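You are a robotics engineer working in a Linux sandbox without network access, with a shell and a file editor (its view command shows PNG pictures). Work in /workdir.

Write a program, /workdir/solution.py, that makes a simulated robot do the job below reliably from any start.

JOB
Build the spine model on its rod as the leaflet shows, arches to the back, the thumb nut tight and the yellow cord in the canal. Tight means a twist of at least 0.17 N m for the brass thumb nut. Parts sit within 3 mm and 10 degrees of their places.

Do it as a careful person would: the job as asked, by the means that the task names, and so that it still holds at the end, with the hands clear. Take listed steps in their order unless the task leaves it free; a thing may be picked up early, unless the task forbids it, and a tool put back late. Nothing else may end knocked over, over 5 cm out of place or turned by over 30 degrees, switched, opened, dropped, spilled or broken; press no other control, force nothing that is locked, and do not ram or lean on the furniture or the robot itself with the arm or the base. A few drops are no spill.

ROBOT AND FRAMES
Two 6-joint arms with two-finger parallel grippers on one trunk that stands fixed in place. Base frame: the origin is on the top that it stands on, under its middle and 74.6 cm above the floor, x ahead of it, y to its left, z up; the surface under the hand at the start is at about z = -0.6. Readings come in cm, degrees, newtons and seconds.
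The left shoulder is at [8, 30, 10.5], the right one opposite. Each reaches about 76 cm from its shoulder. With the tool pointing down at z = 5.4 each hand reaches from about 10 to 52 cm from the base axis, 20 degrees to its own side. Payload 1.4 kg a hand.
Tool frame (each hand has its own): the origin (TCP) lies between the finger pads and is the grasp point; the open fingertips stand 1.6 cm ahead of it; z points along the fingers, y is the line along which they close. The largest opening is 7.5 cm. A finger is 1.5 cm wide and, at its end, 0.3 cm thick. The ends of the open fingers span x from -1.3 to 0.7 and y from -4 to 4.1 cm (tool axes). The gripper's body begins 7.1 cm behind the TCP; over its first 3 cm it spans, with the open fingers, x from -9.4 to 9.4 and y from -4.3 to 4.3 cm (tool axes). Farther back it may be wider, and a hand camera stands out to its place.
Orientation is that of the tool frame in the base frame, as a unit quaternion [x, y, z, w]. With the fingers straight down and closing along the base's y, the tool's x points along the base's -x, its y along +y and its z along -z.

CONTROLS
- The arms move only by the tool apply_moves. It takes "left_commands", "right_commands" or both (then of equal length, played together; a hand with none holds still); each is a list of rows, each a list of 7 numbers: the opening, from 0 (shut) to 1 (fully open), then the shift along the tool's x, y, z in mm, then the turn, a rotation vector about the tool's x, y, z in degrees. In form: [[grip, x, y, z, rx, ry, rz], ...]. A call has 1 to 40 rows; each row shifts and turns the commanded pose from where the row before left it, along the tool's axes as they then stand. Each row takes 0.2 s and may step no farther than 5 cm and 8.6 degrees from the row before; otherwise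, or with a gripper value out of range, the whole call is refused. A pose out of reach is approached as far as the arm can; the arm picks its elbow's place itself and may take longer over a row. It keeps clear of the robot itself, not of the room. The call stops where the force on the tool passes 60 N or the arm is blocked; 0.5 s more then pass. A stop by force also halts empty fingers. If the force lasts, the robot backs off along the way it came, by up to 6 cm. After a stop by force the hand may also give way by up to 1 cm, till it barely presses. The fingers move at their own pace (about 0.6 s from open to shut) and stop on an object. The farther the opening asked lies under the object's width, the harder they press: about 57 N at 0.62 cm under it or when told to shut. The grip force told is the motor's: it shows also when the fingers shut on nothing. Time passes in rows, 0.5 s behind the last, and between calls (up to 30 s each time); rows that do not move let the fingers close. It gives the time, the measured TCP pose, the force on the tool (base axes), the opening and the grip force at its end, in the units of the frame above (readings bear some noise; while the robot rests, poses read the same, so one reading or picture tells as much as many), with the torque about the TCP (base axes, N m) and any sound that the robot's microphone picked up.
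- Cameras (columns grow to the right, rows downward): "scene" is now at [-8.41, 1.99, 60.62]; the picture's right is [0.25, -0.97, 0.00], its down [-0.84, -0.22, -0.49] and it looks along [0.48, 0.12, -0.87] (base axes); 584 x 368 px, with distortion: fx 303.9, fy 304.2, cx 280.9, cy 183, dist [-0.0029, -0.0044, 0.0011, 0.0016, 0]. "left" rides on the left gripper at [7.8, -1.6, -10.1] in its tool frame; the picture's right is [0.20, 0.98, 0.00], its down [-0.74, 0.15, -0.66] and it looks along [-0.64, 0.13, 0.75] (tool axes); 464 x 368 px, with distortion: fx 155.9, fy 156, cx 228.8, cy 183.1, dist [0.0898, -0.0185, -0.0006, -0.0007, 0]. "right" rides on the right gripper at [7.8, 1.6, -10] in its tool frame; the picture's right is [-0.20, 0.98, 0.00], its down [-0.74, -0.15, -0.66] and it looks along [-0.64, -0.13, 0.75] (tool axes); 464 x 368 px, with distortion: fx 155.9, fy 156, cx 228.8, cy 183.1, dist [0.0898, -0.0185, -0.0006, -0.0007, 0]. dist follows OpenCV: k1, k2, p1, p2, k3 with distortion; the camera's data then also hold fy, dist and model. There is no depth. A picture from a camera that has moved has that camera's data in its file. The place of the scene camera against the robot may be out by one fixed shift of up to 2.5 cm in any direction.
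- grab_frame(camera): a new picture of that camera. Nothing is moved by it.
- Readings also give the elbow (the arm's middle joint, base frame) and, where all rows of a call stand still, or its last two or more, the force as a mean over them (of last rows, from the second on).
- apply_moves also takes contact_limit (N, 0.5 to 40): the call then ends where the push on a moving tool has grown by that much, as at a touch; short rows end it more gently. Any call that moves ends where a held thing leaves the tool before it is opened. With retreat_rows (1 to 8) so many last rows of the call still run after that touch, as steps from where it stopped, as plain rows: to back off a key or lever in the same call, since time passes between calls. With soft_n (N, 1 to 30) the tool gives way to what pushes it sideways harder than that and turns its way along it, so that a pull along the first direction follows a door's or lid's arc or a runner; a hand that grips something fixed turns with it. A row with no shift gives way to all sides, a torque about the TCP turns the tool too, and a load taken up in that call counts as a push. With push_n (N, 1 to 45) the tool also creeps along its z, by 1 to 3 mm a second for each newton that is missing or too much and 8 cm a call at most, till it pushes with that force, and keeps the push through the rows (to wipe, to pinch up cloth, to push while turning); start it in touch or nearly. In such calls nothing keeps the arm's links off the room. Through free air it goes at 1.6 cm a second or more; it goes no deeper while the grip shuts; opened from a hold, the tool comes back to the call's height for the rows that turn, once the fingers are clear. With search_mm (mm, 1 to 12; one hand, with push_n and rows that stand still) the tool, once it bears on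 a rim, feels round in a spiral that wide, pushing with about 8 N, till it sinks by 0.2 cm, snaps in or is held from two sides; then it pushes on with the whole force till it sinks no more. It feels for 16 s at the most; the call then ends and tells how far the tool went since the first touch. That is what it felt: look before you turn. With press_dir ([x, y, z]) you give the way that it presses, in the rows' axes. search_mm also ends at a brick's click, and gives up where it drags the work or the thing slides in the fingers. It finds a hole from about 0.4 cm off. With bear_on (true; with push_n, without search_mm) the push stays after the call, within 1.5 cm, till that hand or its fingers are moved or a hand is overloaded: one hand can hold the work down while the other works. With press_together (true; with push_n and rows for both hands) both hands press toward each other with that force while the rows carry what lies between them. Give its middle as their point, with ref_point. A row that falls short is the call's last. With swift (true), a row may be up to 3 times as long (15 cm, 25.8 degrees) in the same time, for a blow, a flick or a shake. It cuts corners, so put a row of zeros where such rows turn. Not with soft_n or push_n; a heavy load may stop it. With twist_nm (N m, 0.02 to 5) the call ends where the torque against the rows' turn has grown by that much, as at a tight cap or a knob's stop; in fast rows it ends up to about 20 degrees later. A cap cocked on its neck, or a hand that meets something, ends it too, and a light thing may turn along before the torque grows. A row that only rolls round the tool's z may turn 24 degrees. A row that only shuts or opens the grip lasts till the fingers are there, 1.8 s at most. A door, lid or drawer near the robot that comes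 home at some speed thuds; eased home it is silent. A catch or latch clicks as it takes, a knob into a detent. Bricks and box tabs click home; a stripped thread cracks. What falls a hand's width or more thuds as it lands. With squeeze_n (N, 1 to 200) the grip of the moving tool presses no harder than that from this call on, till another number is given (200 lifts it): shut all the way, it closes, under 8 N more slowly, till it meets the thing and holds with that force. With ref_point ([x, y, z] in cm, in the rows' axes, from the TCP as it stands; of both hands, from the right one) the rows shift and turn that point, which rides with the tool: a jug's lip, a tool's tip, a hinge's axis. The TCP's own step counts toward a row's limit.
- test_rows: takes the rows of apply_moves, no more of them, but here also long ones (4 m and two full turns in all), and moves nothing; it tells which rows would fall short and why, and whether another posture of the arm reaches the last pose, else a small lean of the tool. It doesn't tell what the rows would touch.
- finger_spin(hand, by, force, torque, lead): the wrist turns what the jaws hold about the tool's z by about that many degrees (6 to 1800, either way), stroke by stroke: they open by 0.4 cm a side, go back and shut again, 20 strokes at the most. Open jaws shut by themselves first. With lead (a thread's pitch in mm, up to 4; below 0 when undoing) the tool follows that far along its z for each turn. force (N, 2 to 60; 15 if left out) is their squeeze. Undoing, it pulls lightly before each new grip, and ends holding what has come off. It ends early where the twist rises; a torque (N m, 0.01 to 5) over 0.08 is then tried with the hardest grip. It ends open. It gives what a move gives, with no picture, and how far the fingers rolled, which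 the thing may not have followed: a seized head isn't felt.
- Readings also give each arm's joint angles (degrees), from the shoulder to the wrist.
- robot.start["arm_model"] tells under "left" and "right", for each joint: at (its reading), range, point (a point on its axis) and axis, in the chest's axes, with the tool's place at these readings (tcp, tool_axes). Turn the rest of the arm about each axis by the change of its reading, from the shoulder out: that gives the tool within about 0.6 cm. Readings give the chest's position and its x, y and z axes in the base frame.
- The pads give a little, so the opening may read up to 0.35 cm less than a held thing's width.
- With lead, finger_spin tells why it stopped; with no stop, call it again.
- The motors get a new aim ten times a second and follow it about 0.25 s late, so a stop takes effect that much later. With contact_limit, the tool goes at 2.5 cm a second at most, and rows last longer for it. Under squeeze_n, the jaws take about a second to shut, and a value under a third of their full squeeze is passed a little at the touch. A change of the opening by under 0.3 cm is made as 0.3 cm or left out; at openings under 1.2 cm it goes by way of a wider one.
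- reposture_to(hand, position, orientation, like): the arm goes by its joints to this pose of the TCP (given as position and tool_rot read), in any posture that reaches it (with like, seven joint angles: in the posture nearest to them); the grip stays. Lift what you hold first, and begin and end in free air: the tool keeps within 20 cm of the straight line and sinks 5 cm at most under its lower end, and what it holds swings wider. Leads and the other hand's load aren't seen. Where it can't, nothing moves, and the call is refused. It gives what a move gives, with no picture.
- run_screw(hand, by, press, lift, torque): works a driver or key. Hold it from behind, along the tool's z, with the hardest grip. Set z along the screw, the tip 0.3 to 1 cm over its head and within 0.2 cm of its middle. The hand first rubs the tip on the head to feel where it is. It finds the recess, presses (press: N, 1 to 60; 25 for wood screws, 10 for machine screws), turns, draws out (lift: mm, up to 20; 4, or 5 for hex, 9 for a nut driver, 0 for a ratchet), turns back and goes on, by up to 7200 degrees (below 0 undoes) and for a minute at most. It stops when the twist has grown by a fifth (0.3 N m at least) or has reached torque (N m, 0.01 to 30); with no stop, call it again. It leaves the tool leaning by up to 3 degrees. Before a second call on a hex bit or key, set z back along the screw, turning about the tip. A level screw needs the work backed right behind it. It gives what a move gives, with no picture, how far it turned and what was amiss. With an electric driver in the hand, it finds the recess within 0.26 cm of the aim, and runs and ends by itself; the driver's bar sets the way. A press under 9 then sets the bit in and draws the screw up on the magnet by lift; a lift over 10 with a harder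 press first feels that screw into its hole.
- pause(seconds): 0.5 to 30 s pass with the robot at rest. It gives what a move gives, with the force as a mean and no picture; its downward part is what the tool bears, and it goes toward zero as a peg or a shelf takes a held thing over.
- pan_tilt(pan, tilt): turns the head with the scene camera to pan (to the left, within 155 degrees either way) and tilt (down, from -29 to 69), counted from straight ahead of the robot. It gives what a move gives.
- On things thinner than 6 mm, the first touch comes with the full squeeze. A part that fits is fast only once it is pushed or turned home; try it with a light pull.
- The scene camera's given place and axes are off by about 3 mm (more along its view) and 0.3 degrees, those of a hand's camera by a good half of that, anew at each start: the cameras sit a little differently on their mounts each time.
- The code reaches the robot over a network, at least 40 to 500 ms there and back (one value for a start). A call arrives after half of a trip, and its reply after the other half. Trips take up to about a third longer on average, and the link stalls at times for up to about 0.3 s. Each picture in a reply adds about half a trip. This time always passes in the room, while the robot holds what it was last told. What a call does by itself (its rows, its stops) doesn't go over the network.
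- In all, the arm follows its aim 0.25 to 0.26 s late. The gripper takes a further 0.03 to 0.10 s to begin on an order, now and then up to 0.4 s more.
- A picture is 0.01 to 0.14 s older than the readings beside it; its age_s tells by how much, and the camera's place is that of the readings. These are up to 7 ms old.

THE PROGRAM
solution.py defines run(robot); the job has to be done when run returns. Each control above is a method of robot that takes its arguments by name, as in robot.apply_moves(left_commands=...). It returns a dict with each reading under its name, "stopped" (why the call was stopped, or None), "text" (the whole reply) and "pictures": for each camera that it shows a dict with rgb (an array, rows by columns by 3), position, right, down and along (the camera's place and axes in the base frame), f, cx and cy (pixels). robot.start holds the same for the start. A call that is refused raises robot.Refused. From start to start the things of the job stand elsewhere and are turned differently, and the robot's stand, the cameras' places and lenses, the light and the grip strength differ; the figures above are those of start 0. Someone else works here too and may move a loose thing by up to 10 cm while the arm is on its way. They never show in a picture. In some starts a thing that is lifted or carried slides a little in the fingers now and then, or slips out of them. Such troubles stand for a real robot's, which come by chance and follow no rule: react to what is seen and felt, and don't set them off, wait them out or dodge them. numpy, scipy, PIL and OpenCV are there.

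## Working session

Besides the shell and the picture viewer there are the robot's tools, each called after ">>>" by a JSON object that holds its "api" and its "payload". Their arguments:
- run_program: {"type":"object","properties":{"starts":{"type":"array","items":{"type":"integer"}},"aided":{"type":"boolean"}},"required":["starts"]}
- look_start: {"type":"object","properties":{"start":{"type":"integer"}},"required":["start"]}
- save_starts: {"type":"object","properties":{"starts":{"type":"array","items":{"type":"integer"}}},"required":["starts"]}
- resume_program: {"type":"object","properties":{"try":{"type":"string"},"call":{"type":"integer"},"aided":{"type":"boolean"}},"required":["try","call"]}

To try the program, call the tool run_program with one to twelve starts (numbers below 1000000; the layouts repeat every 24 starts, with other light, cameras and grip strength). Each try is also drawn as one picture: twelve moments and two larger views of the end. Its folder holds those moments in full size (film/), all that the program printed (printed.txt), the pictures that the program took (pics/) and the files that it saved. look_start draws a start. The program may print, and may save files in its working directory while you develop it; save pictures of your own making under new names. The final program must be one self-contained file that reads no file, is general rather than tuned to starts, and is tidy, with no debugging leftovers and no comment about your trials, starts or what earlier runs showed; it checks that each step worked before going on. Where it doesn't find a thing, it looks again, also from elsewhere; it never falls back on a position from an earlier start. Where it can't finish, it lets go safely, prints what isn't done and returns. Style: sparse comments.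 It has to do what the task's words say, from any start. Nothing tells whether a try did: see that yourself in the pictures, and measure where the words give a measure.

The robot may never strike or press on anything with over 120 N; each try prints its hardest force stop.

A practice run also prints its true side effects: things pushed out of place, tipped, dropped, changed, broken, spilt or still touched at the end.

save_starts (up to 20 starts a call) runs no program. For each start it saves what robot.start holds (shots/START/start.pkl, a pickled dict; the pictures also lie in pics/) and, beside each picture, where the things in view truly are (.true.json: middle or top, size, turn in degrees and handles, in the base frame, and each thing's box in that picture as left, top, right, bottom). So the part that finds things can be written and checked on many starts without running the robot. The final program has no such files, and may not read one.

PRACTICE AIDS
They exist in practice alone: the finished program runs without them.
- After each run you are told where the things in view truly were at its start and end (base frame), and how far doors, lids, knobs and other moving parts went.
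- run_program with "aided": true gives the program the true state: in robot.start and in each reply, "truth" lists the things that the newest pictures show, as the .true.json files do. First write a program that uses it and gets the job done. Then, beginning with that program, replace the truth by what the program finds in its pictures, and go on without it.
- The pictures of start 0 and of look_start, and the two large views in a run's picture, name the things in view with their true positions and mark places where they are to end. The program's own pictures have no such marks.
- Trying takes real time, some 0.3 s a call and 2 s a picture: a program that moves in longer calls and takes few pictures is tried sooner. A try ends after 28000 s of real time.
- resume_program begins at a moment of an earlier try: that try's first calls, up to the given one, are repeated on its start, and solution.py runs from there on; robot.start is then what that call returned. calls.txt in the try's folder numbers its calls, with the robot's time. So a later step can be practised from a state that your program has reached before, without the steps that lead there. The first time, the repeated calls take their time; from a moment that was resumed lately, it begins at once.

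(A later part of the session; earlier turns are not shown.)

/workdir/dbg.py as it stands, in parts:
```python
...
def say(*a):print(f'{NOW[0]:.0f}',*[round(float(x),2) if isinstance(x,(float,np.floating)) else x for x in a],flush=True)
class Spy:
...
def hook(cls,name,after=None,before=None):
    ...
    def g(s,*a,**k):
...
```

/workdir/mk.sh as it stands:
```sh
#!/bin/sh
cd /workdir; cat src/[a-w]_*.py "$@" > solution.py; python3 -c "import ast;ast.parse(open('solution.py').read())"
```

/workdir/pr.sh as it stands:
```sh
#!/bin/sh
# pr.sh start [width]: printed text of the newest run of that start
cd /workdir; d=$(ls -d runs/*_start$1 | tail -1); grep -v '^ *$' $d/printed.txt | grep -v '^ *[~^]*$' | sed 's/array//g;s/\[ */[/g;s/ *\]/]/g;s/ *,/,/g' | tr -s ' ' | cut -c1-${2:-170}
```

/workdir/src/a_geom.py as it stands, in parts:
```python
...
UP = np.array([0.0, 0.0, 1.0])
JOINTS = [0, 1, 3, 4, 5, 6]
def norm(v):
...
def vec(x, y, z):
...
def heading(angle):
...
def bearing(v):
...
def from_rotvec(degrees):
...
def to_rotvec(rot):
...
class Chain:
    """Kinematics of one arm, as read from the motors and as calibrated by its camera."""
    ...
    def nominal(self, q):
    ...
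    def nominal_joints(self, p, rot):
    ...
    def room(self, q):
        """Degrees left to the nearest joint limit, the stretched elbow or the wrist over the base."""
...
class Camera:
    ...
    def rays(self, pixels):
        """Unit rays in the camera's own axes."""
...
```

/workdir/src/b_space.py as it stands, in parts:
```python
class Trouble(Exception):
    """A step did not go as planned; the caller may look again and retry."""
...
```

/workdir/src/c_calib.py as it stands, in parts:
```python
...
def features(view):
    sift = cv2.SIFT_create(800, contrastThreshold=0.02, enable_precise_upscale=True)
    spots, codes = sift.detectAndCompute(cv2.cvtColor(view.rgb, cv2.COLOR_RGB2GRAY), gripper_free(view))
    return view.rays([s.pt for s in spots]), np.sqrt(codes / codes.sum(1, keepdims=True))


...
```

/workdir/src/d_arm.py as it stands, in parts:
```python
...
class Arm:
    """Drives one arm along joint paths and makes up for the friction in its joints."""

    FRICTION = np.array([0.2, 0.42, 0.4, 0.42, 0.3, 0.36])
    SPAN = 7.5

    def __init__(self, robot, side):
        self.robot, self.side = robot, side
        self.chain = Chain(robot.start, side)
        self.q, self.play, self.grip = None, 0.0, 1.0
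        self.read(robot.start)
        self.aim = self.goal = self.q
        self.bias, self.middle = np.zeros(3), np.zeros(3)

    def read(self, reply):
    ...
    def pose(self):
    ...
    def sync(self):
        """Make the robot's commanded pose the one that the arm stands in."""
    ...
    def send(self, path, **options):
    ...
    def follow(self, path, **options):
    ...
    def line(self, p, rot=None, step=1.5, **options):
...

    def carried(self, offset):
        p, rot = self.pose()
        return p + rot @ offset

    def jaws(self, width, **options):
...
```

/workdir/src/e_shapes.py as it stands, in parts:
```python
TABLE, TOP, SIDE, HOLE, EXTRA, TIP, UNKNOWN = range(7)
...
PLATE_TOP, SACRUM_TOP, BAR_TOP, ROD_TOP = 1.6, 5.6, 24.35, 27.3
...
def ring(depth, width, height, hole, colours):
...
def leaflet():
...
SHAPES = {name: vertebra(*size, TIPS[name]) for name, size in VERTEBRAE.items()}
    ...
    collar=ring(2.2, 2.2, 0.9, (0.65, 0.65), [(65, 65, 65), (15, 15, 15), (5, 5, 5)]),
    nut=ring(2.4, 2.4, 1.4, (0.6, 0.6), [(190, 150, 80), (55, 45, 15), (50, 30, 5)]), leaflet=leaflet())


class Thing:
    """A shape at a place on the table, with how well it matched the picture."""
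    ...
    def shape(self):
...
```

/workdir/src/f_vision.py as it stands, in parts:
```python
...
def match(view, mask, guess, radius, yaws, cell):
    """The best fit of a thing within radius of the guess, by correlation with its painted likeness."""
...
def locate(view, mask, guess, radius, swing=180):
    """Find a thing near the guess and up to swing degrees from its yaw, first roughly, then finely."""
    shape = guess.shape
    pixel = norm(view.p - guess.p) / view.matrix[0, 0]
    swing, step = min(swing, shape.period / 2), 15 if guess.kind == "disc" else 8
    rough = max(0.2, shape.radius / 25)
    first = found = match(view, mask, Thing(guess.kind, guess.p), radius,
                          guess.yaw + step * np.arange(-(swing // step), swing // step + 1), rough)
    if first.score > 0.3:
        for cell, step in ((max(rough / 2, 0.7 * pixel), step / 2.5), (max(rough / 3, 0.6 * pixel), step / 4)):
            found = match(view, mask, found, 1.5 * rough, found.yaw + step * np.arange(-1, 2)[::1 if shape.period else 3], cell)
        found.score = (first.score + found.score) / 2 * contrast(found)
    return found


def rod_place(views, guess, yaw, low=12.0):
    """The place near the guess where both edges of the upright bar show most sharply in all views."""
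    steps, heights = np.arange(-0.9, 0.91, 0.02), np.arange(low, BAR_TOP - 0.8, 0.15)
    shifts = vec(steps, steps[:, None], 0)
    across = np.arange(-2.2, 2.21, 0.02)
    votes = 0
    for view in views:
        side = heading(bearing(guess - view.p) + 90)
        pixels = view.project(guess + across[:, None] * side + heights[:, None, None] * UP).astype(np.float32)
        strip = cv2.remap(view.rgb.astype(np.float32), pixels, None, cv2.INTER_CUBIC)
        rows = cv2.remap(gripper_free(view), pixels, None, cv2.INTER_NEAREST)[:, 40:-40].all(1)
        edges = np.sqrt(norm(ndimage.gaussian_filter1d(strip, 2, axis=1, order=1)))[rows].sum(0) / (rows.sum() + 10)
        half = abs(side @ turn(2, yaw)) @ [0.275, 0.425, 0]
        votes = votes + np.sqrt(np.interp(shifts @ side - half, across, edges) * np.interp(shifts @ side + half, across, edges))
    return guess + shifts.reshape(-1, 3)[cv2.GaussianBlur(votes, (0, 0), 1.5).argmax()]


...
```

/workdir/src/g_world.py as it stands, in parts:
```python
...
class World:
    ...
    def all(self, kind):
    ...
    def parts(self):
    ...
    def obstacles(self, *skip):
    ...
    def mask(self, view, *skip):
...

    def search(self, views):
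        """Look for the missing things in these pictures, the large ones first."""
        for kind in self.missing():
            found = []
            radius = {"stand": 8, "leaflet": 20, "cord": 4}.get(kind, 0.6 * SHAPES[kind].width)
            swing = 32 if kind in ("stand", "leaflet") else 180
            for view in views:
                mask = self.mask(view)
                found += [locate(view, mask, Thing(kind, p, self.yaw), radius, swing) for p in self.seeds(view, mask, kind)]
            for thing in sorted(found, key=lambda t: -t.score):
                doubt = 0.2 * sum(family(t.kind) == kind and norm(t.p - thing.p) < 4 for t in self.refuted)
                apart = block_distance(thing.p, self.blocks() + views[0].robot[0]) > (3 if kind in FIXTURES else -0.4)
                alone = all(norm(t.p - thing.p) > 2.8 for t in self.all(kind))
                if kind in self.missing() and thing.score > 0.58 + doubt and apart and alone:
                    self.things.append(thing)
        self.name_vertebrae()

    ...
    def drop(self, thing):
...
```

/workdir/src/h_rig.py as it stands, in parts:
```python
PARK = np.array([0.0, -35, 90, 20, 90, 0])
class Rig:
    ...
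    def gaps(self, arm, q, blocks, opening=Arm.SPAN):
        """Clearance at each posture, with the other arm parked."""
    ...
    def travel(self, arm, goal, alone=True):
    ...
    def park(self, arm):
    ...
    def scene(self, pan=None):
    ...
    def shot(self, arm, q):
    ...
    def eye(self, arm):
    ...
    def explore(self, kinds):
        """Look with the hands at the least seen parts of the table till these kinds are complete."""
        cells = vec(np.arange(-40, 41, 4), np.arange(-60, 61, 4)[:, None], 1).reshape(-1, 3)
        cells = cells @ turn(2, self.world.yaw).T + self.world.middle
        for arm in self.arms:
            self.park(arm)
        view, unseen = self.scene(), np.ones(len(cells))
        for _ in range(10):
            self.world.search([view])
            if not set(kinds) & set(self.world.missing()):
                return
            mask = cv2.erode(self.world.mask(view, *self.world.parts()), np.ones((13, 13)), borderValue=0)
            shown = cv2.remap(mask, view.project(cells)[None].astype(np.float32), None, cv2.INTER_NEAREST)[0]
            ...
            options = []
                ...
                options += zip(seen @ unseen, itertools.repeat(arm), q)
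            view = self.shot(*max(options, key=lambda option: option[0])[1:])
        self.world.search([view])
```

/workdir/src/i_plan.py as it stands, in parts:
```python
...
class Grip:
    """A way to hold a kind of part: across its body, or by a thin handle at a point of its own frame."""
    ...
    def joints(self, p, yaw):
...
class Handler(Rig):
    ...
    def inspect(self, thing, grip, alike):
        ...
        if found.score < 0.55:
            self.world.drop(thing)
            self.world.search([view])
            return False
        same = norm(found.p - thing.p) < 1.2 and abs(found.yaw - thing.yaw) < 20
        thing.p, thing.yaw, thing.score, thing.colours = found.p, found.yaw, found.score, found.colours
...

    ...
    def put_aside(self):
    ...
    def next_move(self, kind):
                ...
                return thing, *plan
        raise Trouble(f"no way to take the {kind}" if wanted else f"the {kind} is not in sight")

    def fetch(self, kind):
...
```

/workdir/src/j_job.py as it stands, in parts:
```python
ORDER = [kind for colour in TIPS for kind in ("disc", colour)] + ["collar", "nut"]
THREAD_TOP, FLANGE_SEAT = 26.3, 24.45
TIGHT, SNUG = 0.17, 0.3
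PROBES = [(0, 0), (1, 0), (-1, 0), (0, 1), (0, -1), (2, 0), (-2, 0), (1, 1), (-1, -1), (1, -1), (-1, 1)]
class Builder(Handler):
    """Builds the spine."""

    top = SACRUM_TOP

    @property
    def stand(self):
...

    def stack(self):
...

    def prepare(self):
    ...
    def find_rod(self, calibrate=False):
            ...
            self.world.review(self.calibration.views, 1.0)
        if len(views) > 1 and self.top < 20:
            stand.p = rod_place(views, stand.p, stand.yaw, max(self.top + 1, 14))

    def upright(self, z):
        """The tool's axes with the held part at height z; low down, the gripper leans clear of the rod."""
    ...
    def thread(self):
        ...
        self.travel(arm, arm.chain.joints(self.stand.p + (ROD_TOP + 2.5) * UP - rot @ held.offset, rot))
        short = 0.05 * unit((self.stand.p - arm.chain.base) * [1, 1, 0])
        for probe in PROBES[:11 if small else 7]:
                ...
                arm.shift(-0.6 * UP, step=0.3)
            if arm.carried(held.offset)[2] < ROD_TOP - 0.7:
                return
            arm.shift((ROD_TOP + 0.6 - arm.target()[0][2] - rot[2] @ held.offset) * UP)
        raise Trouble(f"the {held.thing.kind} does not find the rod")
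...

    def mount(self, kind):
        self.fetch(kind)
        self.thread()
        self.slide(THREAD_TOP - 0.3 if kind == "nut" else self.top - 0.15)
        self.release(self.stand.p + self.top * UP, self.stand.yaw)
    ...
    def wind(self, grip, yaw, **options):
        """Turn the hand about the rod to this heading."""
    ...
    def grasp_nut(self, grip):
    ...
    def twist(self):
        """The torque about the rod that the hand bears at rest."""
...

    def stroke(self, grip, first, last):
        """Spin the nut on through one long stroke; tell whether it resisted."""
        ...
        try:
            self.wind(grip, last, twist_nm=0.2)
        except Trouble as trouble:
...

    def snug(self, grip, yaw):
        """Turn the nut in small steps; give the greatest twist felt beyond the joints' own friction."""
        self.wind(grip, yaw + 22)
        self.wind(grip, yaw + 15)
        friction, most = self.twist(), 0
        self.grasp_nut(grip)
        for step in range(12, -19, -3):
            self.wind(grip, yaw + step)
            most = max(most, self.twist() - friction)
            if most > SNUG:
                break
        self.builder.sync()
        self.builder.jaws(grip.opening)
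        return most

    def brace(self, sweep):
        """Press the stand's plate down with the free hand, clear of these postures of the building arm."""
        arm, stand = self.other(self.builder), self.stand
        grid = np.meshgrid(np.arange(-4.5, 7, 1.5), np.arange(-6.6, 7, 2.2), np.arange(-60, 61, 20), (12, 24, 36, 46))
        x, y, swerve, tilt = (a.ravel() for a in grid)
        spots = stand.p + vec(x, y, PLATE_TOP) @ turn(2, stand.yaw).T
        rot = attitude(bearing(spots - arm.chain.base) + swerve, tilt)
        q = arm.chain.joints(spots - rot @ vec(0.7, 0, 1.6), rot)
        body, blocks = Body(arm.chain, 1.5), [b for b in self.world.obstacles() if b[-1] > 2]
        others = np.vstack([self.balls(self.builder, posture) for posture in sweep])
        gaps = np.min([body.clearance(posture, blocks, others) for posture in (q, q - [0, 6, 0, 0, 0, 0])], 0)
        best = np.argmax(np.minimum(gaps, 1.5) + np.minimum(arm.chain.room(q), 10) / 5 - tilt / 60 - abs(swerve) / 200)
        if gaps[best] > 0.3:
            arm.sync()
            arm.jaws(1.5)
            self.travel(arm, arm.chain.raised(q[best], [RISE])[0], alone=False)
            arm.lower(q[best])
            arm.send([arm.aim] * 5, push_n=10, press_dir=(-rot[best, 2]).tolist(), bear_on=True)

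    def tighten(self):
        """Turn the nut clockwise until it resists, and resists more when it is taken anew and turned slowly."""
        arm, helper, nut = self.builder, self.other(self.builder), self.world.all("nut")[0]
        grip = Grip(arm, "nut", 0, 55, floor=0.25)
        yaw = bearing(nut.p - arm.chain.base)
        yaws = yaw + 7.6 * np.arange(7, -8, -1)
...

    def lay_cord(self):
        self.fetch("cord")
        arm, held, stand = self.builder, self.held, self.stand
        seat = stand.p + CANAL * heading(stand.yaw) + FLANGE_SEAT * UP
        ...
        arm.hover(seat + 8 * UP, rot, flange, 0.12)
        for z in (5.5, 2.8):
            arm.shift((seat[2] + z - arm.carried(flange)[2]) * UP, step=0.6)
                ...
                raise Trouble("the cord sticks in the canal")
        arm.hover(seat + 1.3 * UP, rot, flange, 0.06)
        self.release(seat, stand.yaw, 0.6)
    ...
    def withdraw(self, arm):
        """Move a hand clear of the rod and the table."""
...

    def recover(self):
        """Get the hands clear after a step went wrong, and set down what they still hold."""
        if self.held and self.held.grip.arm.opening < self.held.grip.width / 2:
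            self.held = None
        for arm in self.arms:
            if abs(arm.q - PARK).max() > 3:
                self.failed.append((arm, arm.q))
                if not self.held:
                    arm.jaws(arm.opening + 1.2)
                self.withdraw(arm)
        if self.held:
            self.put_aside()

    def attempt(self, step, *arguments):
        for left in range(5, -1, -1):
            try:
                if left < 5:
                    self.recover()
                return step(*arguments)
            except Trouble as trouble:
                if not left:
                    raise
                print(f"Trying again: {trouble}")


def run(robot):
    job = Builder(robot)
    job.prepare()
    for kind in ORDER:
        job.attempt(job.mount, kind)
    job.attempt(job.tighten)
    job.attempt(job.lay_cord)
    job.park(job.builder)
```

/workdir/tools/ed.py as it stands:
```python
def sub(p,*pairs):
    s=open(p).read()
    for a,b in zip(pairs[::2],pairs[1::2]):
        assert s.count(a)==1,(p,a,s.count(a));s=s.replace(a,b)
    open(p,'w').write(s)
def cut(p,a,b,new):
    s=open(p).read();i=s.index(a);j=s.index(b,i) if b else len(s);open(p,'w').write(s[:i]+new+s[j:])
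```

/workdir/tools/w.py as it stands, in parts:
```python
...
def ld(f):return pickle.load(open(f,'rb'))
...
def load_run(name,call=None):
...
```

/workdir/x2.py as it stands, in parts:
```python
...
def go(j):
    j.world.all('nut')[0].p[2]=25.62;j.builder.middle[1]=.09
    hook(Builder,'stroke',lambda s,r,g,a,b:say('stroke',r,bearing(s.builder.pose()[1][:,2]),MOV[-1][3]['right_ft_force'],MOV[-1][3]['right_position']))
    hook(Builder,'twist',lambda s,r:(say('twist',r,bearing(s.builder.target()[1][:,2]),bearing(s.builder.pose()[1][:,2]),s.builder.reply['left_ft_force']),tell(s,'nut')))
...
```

```bash
cd /workdir && cat > /tmp/t.py <<'E'
exec(open('/workdir/tools/w.py').read())
D=ld('runs/024_start28/D.pkl');s='right';c=Chain(D['start'],s);X=[];Y=[]
for n,k,kw,d in D['mov']:
    q=np.array(d[s+'_joint angles'])[JOINTS]
    if k=='reposture_to':p,r=np.array(kw['position']),Rotation.from_quat(kw['orientation']).as_matrix();continue
    for row in kw[s+'_commands']:p=p+r@row[1:4]/10;r=r@from_rotvec(row[4:])
    if d['stopped']:break
    aim=c.nominal_joints(p,r);P,R=c.nominal(q+np.eye(7,6,-1)*.01);F,T=d[s+'_ft_force'],d[s+'_wrist_torque']
    Jv=(P[1:]-P[0])/100/np.radians(.01);Jw=to_rotvec(R[1:]@R[0].T)/.01
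    X.append(np.radians(q-aim));Y.append(Jv@F+Jw@T);print(n,P[0],P[0]-p,F,T,(q-aim).round(1),Y[-1].round(1))
X,Y=np.array(X),np.array(Y);print((X*Y).sum(0)/(X*X).sum(0),(Y*Y).sum(0)/(X*Y).sum(0))
E
python3 /tmp/t.py | tr -s ' '
```

```text
2 [ 39.66 -29.36 11.82] [ 0.02 0.07 -0.02] [1.9, 0.4, 0.7] [0.0, -0.03, 0.0] [ 0.1 0. -0. -0. -0.1 -0. ] [ 0.1 -0.2 -0.6 -0.4 -0.1 0. ]
3 [ 39.08 -29.52 7.98] [ 0.09 -0.01 -0.08] [3.0, -0.9, 0.3] [0.04, 0.07, 0.03] [-0.1 0.8 -0.7 0.6 -0.3 -0.1] [-0.3 -0.1 -0.9 -0.6 0.1 -0. ]
4 [ 39.1 -29.59 2.56] [ 0.23 -0.09 0.44] [0.6, 0.4, 1.2] [0.02, 0.04, 0.03] [-0.2 -0.3 -0.7 0.6 -0.1 -0.1] [ 0.2 -0.4 -0.5 -0.2 -0.1 0. ]
5 [ 39.16 -29.59 1.93] [ 0.16 -0.09 0.43] [-0.2, -0.2, 0.8] [0.01, 0.01, 0.02] [-0.2 -0.5 -0.4 0.4 -0.1 0. ] [-0. -0.2 -0.2 -0. 0. -0. ]
6 [ 39.16 -29.59 1.87] [ 0.16 -0.09 1.37] [-3.7, 1.1, 11.2] [0.0, 0.05, -0.02] [-0.2 -1.8 -1.5 2.7 -0.1 -0.1] [ 0.4 -3.1 -2.1 -0.1 -0.2 0.1]
7 [ 39.14 -29.59 1.77] [ 0.14 -0.09 2.27] [-6.5, 0.3, 18.6] [0.01, 0.25, 0.02] [-0.2 -3.3 -2.2 4.5 -0.1 0. ] [ 0.1 -5. -3.2 0.1 -0.1 0. ]
8 [ 39.06 -29.59 1.47] [ 0.06 -0.09 2.97] [-12.0, -0.5, 25.5] [0.04, 0.21, 0.05] [-0.2 -4.6 -2.7 6.3 -0.1 -0.1] [-0.1 -6.6 -3.3 0.8 0. -0. ]
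9 [ 39. -29.6 1.27] [-0. -0.1 3.77] [-14.5, 0.0, 34.2] [0.07, 0.37, 0.04] [-0.2 -6.1 -3.4 8.5 -0.1 -0.1] [ 0.1 -8.9 -4.9 0.7 -0.1 0. ]
10 [ 39.01 -29.38 1.26] [ 0.01 -0.58 3.76] [-15.2, -0.7, 32.7] [-0.03, 0.33, 0.06] [-0.2 -6.1 -3.2 8.3 1.3 -1. ] [-0.1 -8.4 -4.2 1. 0.2 -0.1]
11 [ 39. -29.26 1.24] [-0. -1.16 3.74] [-15.9, -1.9, 31.7] [-0.03, 0.38, 0.1] [-0.3 -6.1 -3.1 8.2 2.9 -1.7] [-0.4 -8. -3.5 1.3 0.6 -0.3]
12 [ 39.06 -29.61 1.28] [ 0.06 -0.11 3.78] [-14.8, 2.4, 32.5] [-0.01, 0.34, -0.02] [ 0.9 -6.1 -3.3 8.2 2.2 0.1] [ 0.8 -8.4 -4.3 0.9 -0.2 0.1]
13 [ 39.07 -29.77 1.34] [0.07 0.43 3.84] [-14.7, 2.1, 34.4] [0.02, 0.39, -0.02] [ 0.7 -6.3 -3.2 8.1 0.1 0.7] [ 0.7 -8.9 -4.9 0.7 -0.4 0.1]
14 [ 39.03 -29.96 1.33] [0.03 0.94 3.83] [-14.9, 4.5, 33.1] [0.03, 0.39, -0.02] [ 0.8 -6.3 -3.2 8.2 -1.3 1.3] [ 1.5 -8.5 -4.4 0.9 -0.9 0.3]
15 [ 39.04 -29.55 1.3 ] [ 0.04 -0.05 3.8 ] [-16.8, -0.6, 32.4] [0.05, 0.33, 0.09] [-0.2 -6.3 -3.1 8. -0.4 -0.7] [-0. -8.2 -3.6 1.3 -0. -0.1]
16 [ 38.95 -29.58 1.3 ] [ 0.75 -0.08 3.8 ] [-14.5, -0.2, 30.8] [0.01, 0.29, 0.02] [-0.1 -5.7 -3.4 6.5 -0.1 -0.7] [ 0. -7.9 -4.1 0.7 0. -0. ]
17 [ 38.85 -29.59 1.32] [ 1.45 -0.09 3.82] [-13.9, 0.2, 30.7] [-0.01, 0.29, 0.06] [-0.1 -5.4 -3.2 4.3 0.1 -0.7] [ 0.2 -7.9 -4.4 0.4 -0. -0.1]
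18 [ 38.92 -29.52 1.75] [ 1.52 -0.02 2.75] [-8.9, -0.2, 18.3] [-0.02, 0.1, 0.06] [ 0. -3.7 -1.6 0.5 0.1 -0.6] [ 0. -4.8 -2.6 0.2 0. -0.1]
19 [ 38.97 -29.58 1.9 ] [ 1.57 -0.08 1.4 ] [-1.8, -0.2, 2.2] [0.0, 0.03, 0.04] [-0.1 -1.6 -0. -3.2 0.1 -0.6] [-0. -0.5 -0. 0.2 0. -0. ]
20 [ 37.36 -29.54 8.27] [-0.08 -0.04 -0.62] [-1.2, -0.7, -1.6] [-0.02, -0.08, 0.01] [ 0. 0.7 0.6 -0.6 0.2 -0.1] [-0.2 0.4 0.8 0.3 0.1 -0. ]
21 [ 30.01 -22.14 8. ] [ 0.37 -0.23 0.11] [2.1, 1.6, 1.2] [-0.05, -0.02, -0.06] [-0.5 0.2 -0.3 -0.5 0.3 0.2] [ 0.2 -0.3 -1. -0.6 -0.1 -0. ]
22 [ 30.08 -22.02 2.62] [0.21 0. 0.44] [-0.1, -0.6, 2.3] [0.0, 0.08, -0.02] [ 0.1 -0.5 -0.6 0.5 0.3 0.2] [-0.2 -0.4 -0.6 -0.1 0. 0. ]
23 [ 30.16 -22. 2.13] [ 0.16 -0. 0.63] [-2.4, -2.9, 9.3] [-0.03, 0.04, 0.06] [ 0.1 -0.6 -1.2 1.6 0.3 0.2] [-0.4 -1.9 -1.9 -0.1 0. -0. ]
24 [ 30.13 -22. 2.03] [ 0.13 -0. 1.53] [-7.5, -5.6, 19.0] [-0.06, 0.15, 0.1] [ 0.1 -2.2 -2.4 4.2 0.3 0.3] [-0.7 -3.5 -2.9 0.5 -0.1 0. ]
25 [ 30.03 -22.01 1.76] [ 0.03 -0.01 2.26] [-11.3, -7.9, 30.1] [-0.12, 0.33, 0.13] [ 0.1 -3.7 -3.4 6.7 0.3 0.4] [-0.9 -5.5 -4.6 0.7 -0.3 0.1]
26 [ 29.9 -22.07 1.56] [-0.1 -0.07 3.06] [-17.6, -9.5, 42.3] [-0.22, 0.38, 0.21] [-0.1 -5.4 -4.4 9.7 0.2 0.8] [-0.7 -7.6 -6. 1.3 -0.7 0.2]
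[47.71 79.13 75.91 6.43 8. 9.41] [143.55 79.99 76.84 8.05 49.83 11.82]
```

```bash
cd /workdir && python3 - <<'E'
exec(open('tools/ed.py').read())
sub('src/d_arm.py','''    SPAN = 7.5
''','''    STIFFNESS = np.array([80, 80, 80, 10, 10, 10])
    SPAN = 7.5
''','''    def carried(self, offset):''','''    def bear(self, q, point, force, torque):
        """Go to a posture while the hand, held fast, exerts this force at point and this torque."""
        p, rot = self.chain.pose(q + np.eye(7, 6, -1))
        axes = to_rotvec(rot[1:] @ rot[0].T)
        levers = (np.degrees(p[1:] - p[0]) + np.cross(axes, point - p[0])) / 100
        self.follow([q + np.degrees((levers @ force + axes @ torque) / self.STIFFNESS)])
        self.goal = q

    def carried(self, offset):''')
cut('src/j_job.py','    def snug(self','    def lay_cord','''    def snug(self, grip, yaw):
        """Turn the nut in small steps, pressing the stand down by it; give the twist beyond the joints' friction."""
        arm, nut = self.builder, self.world.all("nut")[0]
        self.wind(grip, yaw + 31)
        self.wind(grip, yaw + 24)
        friction, felt = self.twist(), [0]
        self.grasp_nut(grip)
        for step in range(24, -29, -4):
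            arm.bear(grip.joints(nut.p, yaw + step), nut.p, -10 * UP, -np.clip(felt[-1], 0, SNUG) * UP)
            felt.append(self.twist() - friction)
            if np.mean(felt[-2:]) > SNUG:
                break
        arm.send([arm.q])
        arm.jaws(grip.opening)
        arm.sync()
        return np.convolve(felt, [0.5, 0.5]).max()

    def tighten(self):
        """Spin the nut down clockwise until it resists, then draw it tight."""
        arm, nut = self.builder, self.world.all("nut")[0]
        grip = Grip(arm, "nut", 0, 55, floor=0.25)
        yaw = bearing(nut.p - arm.chain.base)
        yaws = yaw + 7.6 * np.arange(7, -8, -1)
        path = grip.joints(nut.p, yaws)
        yaws = yaws[(arm.chain.room(path) > 4) & (self.gaps(arm, path, self.world.obstacles(*self.stack())) > 0.3)]
        arm.grip = grip.opening / Arm.SPAN
        self.travel(arm, grip.joints(nut.p + UP - 4 * heading(yaw), yaw))
        arm.line(*grip.pose(nut.p, yaw))
        twists = [0]
        for _ in range(45):
            if self.stroke(grip, yaws[0], yaws[-1], min(0.17 + 0.03 * len(twists), 0.35)):
                twists.append(self.snug(grip, yaw))
            if twists[-1] > SNUG or min(twists[-3:]) > TIGHT:
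                break
        else:
            raise Trouble("the nut does not get tight")
        arm.line(*grip.pose(nut.p + UP - 4 * heading(yaw), yaw))

''')
sub('src/j_job.py','def stroke(self, grip, first, last):','def stroke(self, grip, first, last, limit):','twist_nm=0.2)','twist_nm=limit)','TIGHT, SNUG = 0.17, 0.3','TIGHT, SNUG = 0.17, 0.28')
E
sed -i "/'brace'/d" x2.py; ./rs.sh 020_start27 401 x2.py
```

```text
(no output)
```

>>> {"api": "resume_program", "payload": {"try": "020_start27", "call": 498, "aided": true}}

```text
start 27: the program ran to its end; ended at 936 s after 9 calls; force stops 0; side effects: none; picture: runs/025_start27/film.png
truly, at the start (base frame, cm): spinal disc middle [24.0, -5.4, -0.4], turned 79.0 degrees; red tipped vertebra middle [28.6, 49.2, 0.5], turned -156.0 degrees; spinal disc middle [41.2, 0.1, -0.4], turned -82.0 degrees; orange tipped vertebra middle [20.3, 34.1, 0.5], turned 82.0 degrees; spinal disc middle [21.7, 2.0, -0.4], turned -174.0 degrees; yellow tipped vertebra middle [27.3, 63.2, 0.5], turned 158.0 degrees; spinal disc middle [21.2, 9.6, -0.4], turned 115.0 degrees; green tipped vertebra middle [11.3, 53.9, 0.4], turned 82.0 degrees; spinal disc middle [4.1, -11.9, -0.4], turned 71.0 degrees; blue tipped vertebra middle [42.4, 61.5, 0.4], turned -27.0 degrees; spinal disc middle [59.7, 13.0, -0.4], turned 44.0 degrees; purple tipped vertebra middle [34.9, 36.6, 0.3], turned -64.0 degrees; black collar middle [27.9, -17.0, -0.3], turned -121.0 degrees; spinal cord model middle [31.7, -11.0, 0.0], turned 105.0 degrees; brass thumb nut middle [53.1, -10.9, -0.1], turned 68.0 degrees; cord holder middle [44.3, -20.0, 3.1], turned -88.0 degrees
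truly, at the end (base frame, cm): spinal disc middle [33.4, 18.6, 18.2], turned 92.0 degrees; red tipped vertebra middle [36.1, 18.7, 6.9], turned -88.0 degrees; spinal disc middle [33.4, 18.6, 8.5], turned -88.0 degrees; orange tipped vertebra middle [36.0, 18.7, 10.2], turned -88.0 degrees; spinal disc middle [33.4, 18.6, 15.0], turned -88.0 degrees; yellow tipped vertebra middle [36.1, 18.7, 13.4], turned -89.0 degrees; spinal disc middle [33.4, 18.6, 11.8], turned 93.0 degrees; green tipped vertebra middle [36.1, 18.6, 16.7], turned -89.0 degrees; spinal disc middle [33.4, 18.6, 21.4], turned -87.0 degrees; blue tipped vertebra middle [36.1, 18.8, 19.8], turned -87.0 degrees; purple tipped vertebra middle [36.2, 18.8, 22.9], turned -87.0 degrees; black collar middle [33.3, 18.7, 24.4], turned -48.0 degrees; spinal cord model middle [31.7, -11.0, 0.0], turned 105.0 degrees; brass thumb nut middle [33.4, 18.6, 25.6], turned -20.0 degrees; spine stand middle [34.6, 18.6, 12.9], turned -88.0 degrees; leaflet middle [59.9, 43.6, 12.5], turned -88.0 degrees
```

```bash
cd /workdir && ./pr.sh 27 150 | sed "s/('brass thu',//" | awk '/twist/{printf "%s",$0;next}{print}'
```

```text
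921 == tighten call 2
Traceback (most recent call last):
 File "solution.py", line 1660, in run
 try:main(Spy(robot))
 File "solution.py", line 1673, in main
 go(j)
 File "solution.py", line 1681, in go
 j.tighten();tell(j,'nut','purple')
 File "solution.py", line 1640, in g
 r=f(s,*a,**k)
 File "solution.py", line 1540, in tighten
 if self.stroke(grip, yaws[0], yaws[-1], min(0.17 + 0.03 * len(twists), 0.35)): File "solution.py", line 1641, in g
TypeError: go.<locals>.<lambda>() takes 5 positional arguments but 6 were given
936 end 0.46
```

```bash
cd /workdir && sed -i "s/lambda s,r,g,a,b:/lambda s,r,*a:/" x2.py; ./rs.sh 020_start27 401 x2.py
```

```text
(no output)
```

>>> {"api": "resume_program", "payload": {"try": "020_start27", "call": 498, "aided": true}}

```text
start 27: the program ran to its end; ended at 1052 s after 95 calls; force stops 0; side effects: none; picture: runs/026_start27/film.png
truly, at the start (base frame, cm): spinal disc middle [24.0, -5.4, -0.4], turned 79.0 degrees; red tipped vertebra middle [28.6, 49.2, 0.5], turned -156.0 degrees; spinal disc middle [41.2, 0.1, -0.4], turned -82.0 degrees; orange tipped vertebra middle [20.3, 34.1, 0.5], turned 82.0 degrees; spinal disc middle [21.7, 2.0, -0.4], turned -174.0 degrees; yellow tipped vertebra middle [27.3, 63.2, 0.5], turned 158.0 degrees; spinal disc middle [21.2, 9.6, -0.4], turned 115.0 degrees; green tipped vertebra middle [11.3, 53.9, 0.4], turned 82.0 degrees; spinal disc middle [4.1, -11.9, -0.4], turned 71.0 degrees; blue tipped vertebra middle [42.4, 61.5, 0.4], turned -27.0 degrees; spinal disc middle [59.7, 13.0, -0.4], turned 44.0 degrees; purple tipped vertebra middle [34.9, 36.6, 0.3], turned -64.0 degrees; black collar middle [27.9, -17.0, -0.3], turned -121.0 degrees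; spinal cord model middle [31.7, -11.0, 0.0], turned 105.0 degrees; brass thumb nut middle [53.1, -10.9, -0.1], turned 68.0 degrees; cord holder middle [44.3, -20.0, 3.1], turned -88.0 degrees
truly, at the end (base frame, cm): spinal disc middle [33.4, 18.6, 18.2], turned 92.0 degrees; red tipped vertebra middle [36.1, 18.7, 6.9], turned -88.0 degrees; orange tipped vertebra middle [36.0, 18.7, 10.2], turned -88.0 degrees; spinal disc middle [33.4, 18.6, 15.0], turned -88.0 degrees; yellow tipped vertebra middle [36.1, 18.7, 13.4], turned -89.0 degrees; spinal disc middle [33.3, 18.6, 11.8], turned 92.0 degrees; green tipped vertebra middle [36.1, 18.6, 16.7], turned -89.0 degrees; spinal disc middle [33.4, 18.6, 21.4], turned -88.0 degrees; blue tipped vertebra middle [36.1, 18.7, 19.8], turned -88.0 degrees; purple tipped vertebra middle [36.2, 18.8, 22.9], turned -87.0 degrees; black collar middle [33.3, 18.7, 24.4], turned -49.0 degrees; spinal cord model middle [36.1, 18.5, 21.2], turned 100.0 degrees; brass thumb nut middle [33.4, 18.6, 25.6], turned 105.0 degrees; spine stand middle [34.6, 18.6, 12.9], turned -88.0 degrees; leaflet middle [59.9, 43.6, 12.5], turned -88.0 degrees
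```

```bash
cd /workdir && ./pr.sh 27 150 | sed "s/('brass thu',//" | awk '/twist/{printf "%s",$0;next}{print}'
```

```text
921 == tighten call 2
936 stroke False -76.33 [0.6, 0.3, 0.9] [33.13, -29.9, 53.16]
947 stroke False -76.4 [0.0, -0.4, 0.4] [33.13, -29.9, 53.16]
957 !! 17 stopped in row 14 (left hand): the torque grew by the amount asked; the commanded pose is now the measured one ['stopped in row 14 (left han
960 stroke True -66.63 [-0.3, -0.5, -0.7] [33.13, -29.87, 53.16]
964 twist 0.05 0.88 1.12 [0.6, -1.5, 1.9]964  [33.4, 18.6, 25.6], 136.0, 0)
968 twist 0.06 0.88 0.44 [-2.0, 0.0, 10.5]968  [33.4, 18.6, 25.6], 136.0, 0)
970 twist 0.13 -3.12 -3.6 [-1.2, -1.8, 11.4]970  [33.4, 18.6, 25.6], 132.0, 0)
972 twist 0.19 -7.12 -7.19 [-0.9, -0.9, 10.3]972  [33.4, 18.6, 25.6], 129.0, 0)
975 twist 0.23 -11.12 -11.2 [-1.2, -1.9, 11.7]975  [33.4, 18.6, 25.6], 125.0, 0)
977 twist 0.19 -15.12 -15.15 [0.0, -1.4, 11.5]977  [33.4, 18.6, 25.6], 121.0, 0)
980 twist 0.23 -19.12 -19.3 [-0.3, -1.9, 11.0]980  [33.4, 18.6, 25.6], 117.0, 0)
982 twist 0.24 -23.12 -23.09 [-0.9, -1.3, 11.2]982  [33.4, 18.6, 25.6], 113.0, 0)
984 twist 0.38 -27.12 -27.03 [-0.7, -2.1, 9.4]984  [33.4, 18.6, 25.6], 109.0, 0)
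986 twist 0.34 -31.12 -31.65 [-1.2, -1.3, 9.1]986  [33.4, 18.6, 25.6], 105.0, 0)
991 ('purple ti', [36.2, 18.8, 22.9], -87.0, 0)  [33.4, 18.6, 25.6], 105.0, 0)
991 == lay_cord call 57
1000 look 11 cord True [33.34 -10.21] [-0.28 0.09] -166.79 0.81 (([31.7, -11., 0.]), 105.0, 82)
1006 pick cord right 180 0 open 1.1 off [-0.07 -0. -0.3]
1013 put [27.5 0.] 165.0
1022 look 12 cord True [27.67 -0.16] [0.07 -0.17] 165.97 0.87 (([25.9, 0.4, 0.]), 77.0, 82)
1030 pick cord left 180 -8 open 1.1 off [-0.14 0. -0.43]
1038 hover 3 at [2.73 0.15 32.45] err [-0.03 -0.05 0.] bias [0.02 -0.03 -0.01]
1048 hover 5 at [2.72 0.02 25.85] err [-0.02 0.08 -0.1] bias [0.03 0.01 -0.5]
1051 heading 1.88
1052 ('purple ti', [36.2, 18.8, 22.9], -87.0, 0) ('spinal co', [36.1, 18.5, 21.2], 100.0, 4)  [33.4, 18.6, 25.6], 105.0, 0)
1052 end 2.37
```

```bash
cd /workdir && python3 - <<'E'
exec(open('tools/ed.py').read())
sub('src/e_shapes.py','''nut=ring(2.4, 2.4, 1.4, (0.6, 0.6), [(190, 150, 80), (55, 45, 15), (50, 30, 5)]), leaflet=leaflet())
''','''nut=ring(2.4, 2.4, 1.4, (0.6, 0.6), [(190, 150, 80), (55, 45, 15), (50, 30, 5)]), leaflet=leaflet())
# other colours that the top takes under a lamp's sheen
SHEENS = {"collar": [(100, 100, 100)]}
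''')
sub('src/f_vision.py','''    first = found = match(view, mask, Thing(guess.kind, guess.p), radius,
                          guess.yaw + step * np.arange(-(swing // step), swing // step + 1), rough)
''','''    yaws = guess.yaw + step * np.arange(-(swing // step), swing // step + 1)
    palettes = [np.vstack([shape.colours[:TOP], top, shape.colours[SIDE:]])
                for top in (shape.colours[TOP], *SHEENS.get(guess.kind, ()))]
    first = found = max((match(view, mask, Thing(guess.kind, guess.p, colours=colours), radius, yaws, rough)
                         for colours in palettes), key=lambda thing: thing.score)
''')
cut('src/f_vision.py','def rod_place','    shifts = vec(steps','''def rod_place(views, guess, yaw, low, high, radius=None):
    """The place near the guess where both edges of the bar, or of a round piece, show most sharply in all views."""
    steps, heights = np.arange(-0.9, 0.91, 0.02), np.linspace(low, high, 60)
''')
sub('src/f_vision.py','half = abs(side @','half = radius or abs(side @')
sub('src/g_world.py','def search(self, views):','def search(self, views, least=0.62):','thing.score > 0.58 + doubt','thing.score > least + doubt','doubt = 0.2 *','doubt = 0.1 *')
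sub('src/h_rig.py','''        view, unseen = self.scene(), np.ones(len(cells))
        for _ in range(10):
            self.world.search([view])
''','''        views, unseen = [self.scene()], np.ones(len(cells))
        for _ in range(10):
            view = views[-1]
            self.world.search([view], 0.7)
''','''            view = self.shot(*max(options, key=lambda option: option[0])[1:])
        self.world.search([view])''','''            views.append(self.shot(*max(options, key=lambda option: option[0])[1:]))
        self.world.search(views, 0.5)''')
sub('src/c_calib.py','''    return view.rays([s.pt''','''    if codes is None:
        return UP[None], np.zeros((1, 128))
    return view.rays([s.pt''')
sub('src/i_plan.py','''            self.world.drop(thing)
            self.world.search([view])
''','''            self.world.drop(thing)
            self.world.search([view], 0.7)
            self.failed.append((grip.arm, grip.arm.q))
''','''        raise Trouble(f"no way to take''','''        self.failed.clear()
        for thing in wanted:
            self.world.drop(thing)
        raise Trouble(f"no way to take''')
cut('src/j_job.py','        if len(views) > 1 and self.top < 20:','    def upright','''        if self.top < 20:
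            piece = max(self.top + 1, 14), BAR_TOP - 0.8
        elif self.top < THREAD_TOP:
            piece = max(self.top, BAR_TOP) + 0.2, ROD_TOP - 0.2, 0.25
        else:
            piece = *self.world.all("collar")[0].p[2] + np.array([0.15, 0.8]), SHAPES["collar"].radius
        if len(views) > 1:
            stand.p = rod_place(views, stand.p, stand.yaw, *piece)
        self.rod_known = True

    def check_stand(self):
        view = self.scene()
        found = locate(view, self.world.mask(view, self.stand), self.stand, 11, 32)
        if found.score > 0.65 and (norm(found.p - self.stand.p) > 1.2 or abs(found.yaw - self.stand.yaw) > 5):
            for thing in self.stack():
                thing.p[:2], thing.yaw = found.p[:2], found.yaw
            raise Trouble("the stand has moved")

''')
sub('src/j_job.py','    top = SACRUM_TOP\n','    top, rod_known = SACRUM_TOP, False\n',
'''        short = 0.05 *''','''        self.rod_known = False
        self.check_stand()
        short = 0.05 *''','''ROD_TOP - 0.7:
                return''','''ROD_TOP - 0.7:
                self.rod_known = True
                return''','''    def mount(self, kind):
''','''    def mount(self, kind):
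        if not self.rod_known:
            self.find_rod()
''','''        self.fetch("cord")
''','''        self.check_stand()
        self.find_rod()
        self.fetch("cord")
''','seat + 1.3 * UP','seat + 1.7 * UP','(5.5, 2.8)','(5.5, 3.2)')
cut('src/j_job.py','    def recover(self):',None,'''    def recover(self):
        """Get the hands clear after a step went wrong, and set down what they still hold."""
        if self.held and self.held.grip.arm.opening < self.held.grip.width / 2:
            self.held = None
        for arm in self.arms:
            if abs(arm.q - PARK).max() > 3:
                self.failed.append((arm, arm.q))
                if not self.held:
                    arm.jaws(arm.opening + 1.2)
                self.withdraw(arm)
        if self.held:
            self.put_aside()

    def rest(self):
        for arm in self.arms:
            self.park(arm)

    def attempt(self, step, *arguments):
        for left in range(5, -1, -1):
            try:
                if left < 5:
                    self.recover()
                return step(*arguments)
            except (Trouble, self.robot.Refused) as trouble:
                if not left:
                    raise Trouble(trouble)
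                print(f"Trying again: {trouble}")


def run(robot):
    job = Builder(robot)
    steps = [(f"mounting the {kind}", job.mount, kind) for kind in ORDER]
    steps += [("tightening the nut", job.tighten), ("laying the cord", job.lay_cord)]
    try:
        job.prepare()
        while steps:
            job.attempt(*steps[0][1:])
            del steps[0]
        print("The model is built.")
    except Trouble as trouble:
        print(f"Stopped because {trouble}. Not done: {', '.join(step[0] for step in steps)}.")
    if job.builder:
        try:
            if steps:
                job.recover()
            job.rest()
        except Trouble as trouble:
            print(f"The hands are not parked: {trouble}.")
''')
open('dbg.py','a').write('''
_loc=locate
def locate(v,m,g,*a):
    r=_loc(v,m,g,*a)
    if a==(11,32):say('  stand',(r.p-g.p)[:2],r.yaw-g.yaw,r.score)
    return r
hook(Builder,'find_rod',lambda s,r:say('rod',s.stand.p,s.stand.p-s._p),lambda s:setattr(s,'_p',s.stand.p.copy()))
hook(Builder,'snug',lambda s,r,*a:say('snug',r))
def after(s,r,*a):
    s.builder.view()
    if not a:say('final',*[(t['name'][:9],t['centre'],t['yaw'],t.get('tilt')) for t in TRUTH[-1][1] if any(n in t['name'] for n in('cord model','nut','purple'))])
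hook(Builder,'mount',after);hook(Builder,'lay_cord',after)
''')
E
./mk.sh dbg.py; cat > /tmp/t.py <<'E'
exec(open('/workdir/tools/w.py').read())
for name in('020_start35','020_start27'):
    D,V,W,ch=load_run(name);st=W.all('stand')[0]
    print([rod_place(V[18:23],st.p+[.3,-.3,0],st.yaw,*p)-st.p for p in((14,23.5),(20.5,23.5),(24.55,27.1,.25),(25.8,27.1,.25))])
D,V,W,ch=load_run('020_start35',459)
t=W.all('collar')[0];v=V[49];print(locate(v,W.mask(v,*W.parts()),t,2.5,25).score)
D,V,W,ch=load_run('022_start27');st=W.all('stand')[0];v=V[1];t0=time.time();f=locate(v,W.mask(v,st),st,11,32);print(f.p-st.p,f.yaw-st.yaw,f.score,time.time()-t0)
E
python3 /tmp/t.py; sed -n 1,80p tools/mock.py
```

```text
[array([0., 0., 0.]), array([ 0.  , -0.04,  0.  ]), array([-0.08, -0.1 ,  0.  ]), array([-0.1, -0.1,  0. ])]
[array([0., 0., 0.]), array([0., 0., 0.]), array([-0.08, -0.1 ,  0.  ]), array([-0.08, -0.12,  0.  ])]
0.5156743323081886
[-0.06  0.01  0.  ] -0.04257937595248262 0.8532981872558594 0.03873276710510254
import sys;sys.path.insert(0,'tools')
import w;from w import *
class Mock:
    class Refused(Exception):pass
    def __init__(s,st):
        s.start=st;s.ch={k:Chain(st,k) for k in('left','right')};s.d=dict(st);s.d['text']='';s.q={k:np.array(st[k+'_joint angles'],float)[JOINTS] for k in s.ch};s.P={k:s.ch[k].nominal(s.q[k]) for k in s.ch};s.calls=0;s.width=0;s.tw=0
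    def out(s,k):
        a=s.ch[k].nominal_joints(*s.P[k]);q=s.q[k]=np.clip(s.q[k],a-Arm.FRICTION,a+Arm.FRICTION);s.d[k+'_joint angles']=np.insert(q,2,0);s.d[k+'_position']=s.ch[k].nominal(q)[0];return dict(s.d)
    def apply_moves(s,**kw):
        for k in s.ch:
            for r in kw.get(k+'_commands',[]):
                assert norm(r[1:4])<50 and norm(r[4:])<8.6 and 0<=r[0]<=1,r
                p,R=s.P[k];s.P[k]=p+R@r[1:4]/10,R@from_rotvec(r[4:]);s.d[k+'_opening']=r[0]*7.5 or s.width;s.d['clock']+=.2;s.out(k)
        s.d['clock']+=.8;s.calls+=1;s.tw+='twist_nm' in kw;return dict(s.d,stopped='the torque grew' if 'twist_nm' in kw and s.tw>=10 else None)
    def reposture_to(s,hand,position,orientation):s.P[hand]=np.array(position),Rotation.from_quat(orientation).as_matrix();s.d['clock']+=.8;s.calls+=1;return s.out(hand)
    def pan_tilt(s,pan,tilt):return dict(s.d)
    def grab_frame(s,camera):return s.start
def same(view,mask,t,*a):return Thing(t.kind,t.p,t.yaw,.9,t.shape.colours)
w.locate=same;w.rod_place=lambda v,p,*a:(LOG.append(f'rod{len(v)}'),p)[1];World.search=World.review=World.name_vertebrae=lambda *a:[]
LOG=[]
class B(Builder):
    def survey(s):
        for a in s.arms:s.fold(a)
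        W=s.world=World.__new__(World);W.middle,W.yaw,T=s.layout;W.things=[Thing(*t) for t in T];W.refuted=[]
        for k in W.missing():
            if k not in FIXTURES:
                k=next(c for c in TIPS if not W.all(c)) if k=='vertebra' else k;s.builder=s.arms[0];t=Thing(k,vec(20,-10,0));sp,c=s.free_spots(t);t.p=sp[c[:,0].argmin(),0];W.things.append(t)
        return []
    def calibrate(s,*a):return 0
    def explore(s,k):pass
    def pick(s,t,g):s.robot.width=g.width;LOG.append(f'{t.kind[:2]}{g.arm.side[0].upper()}{g.tilt}'+('*%.0f'%g.cost)*int(g.cost>abs(g.tilt)/40+.1) if (g.twist,g.tilt) not in((0,50),(0,55)) or g.arm is not s.builder else '.');super().pick(t,g)
    def recover(s):raise RuntimeError
def one(n,layout=None):
    m=Mock(ld(f'shots/{n%24}/start.pkl'));job=B(m);job.layout=layout or ld('v/layouts.pkl')[n];LOG.clear();t0=time.time()
    try:
        job.prepare()
        for k in ORDER:
            try:job.mount(k)
            except Trouble as e:
                LOG.append(f'<<{k}: {e}>>');job.held=None;job.world.things=[t for t in job.world.things if t.kind!=k or k=='disc'];job.world.things.append(Thing(k,job.stand.p+job.top*UP,job.stand.yaw));job.top+=SHAPES[k].height
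        m.width=2.3;job.tighten();job.lay_cord();job.park(job.builder)
    except Trouble as e:LOG.append(f'<<{e}>>')
    print(n,job.builder.side[0],round(m.d['clock']),m.calls,round(time.time()-t0),' '.join(LOG).replace(' .','.'),flush=True);return job
if __name__=='__main__':
    for n in map(int,sys.argv[1:]):one(n)
```

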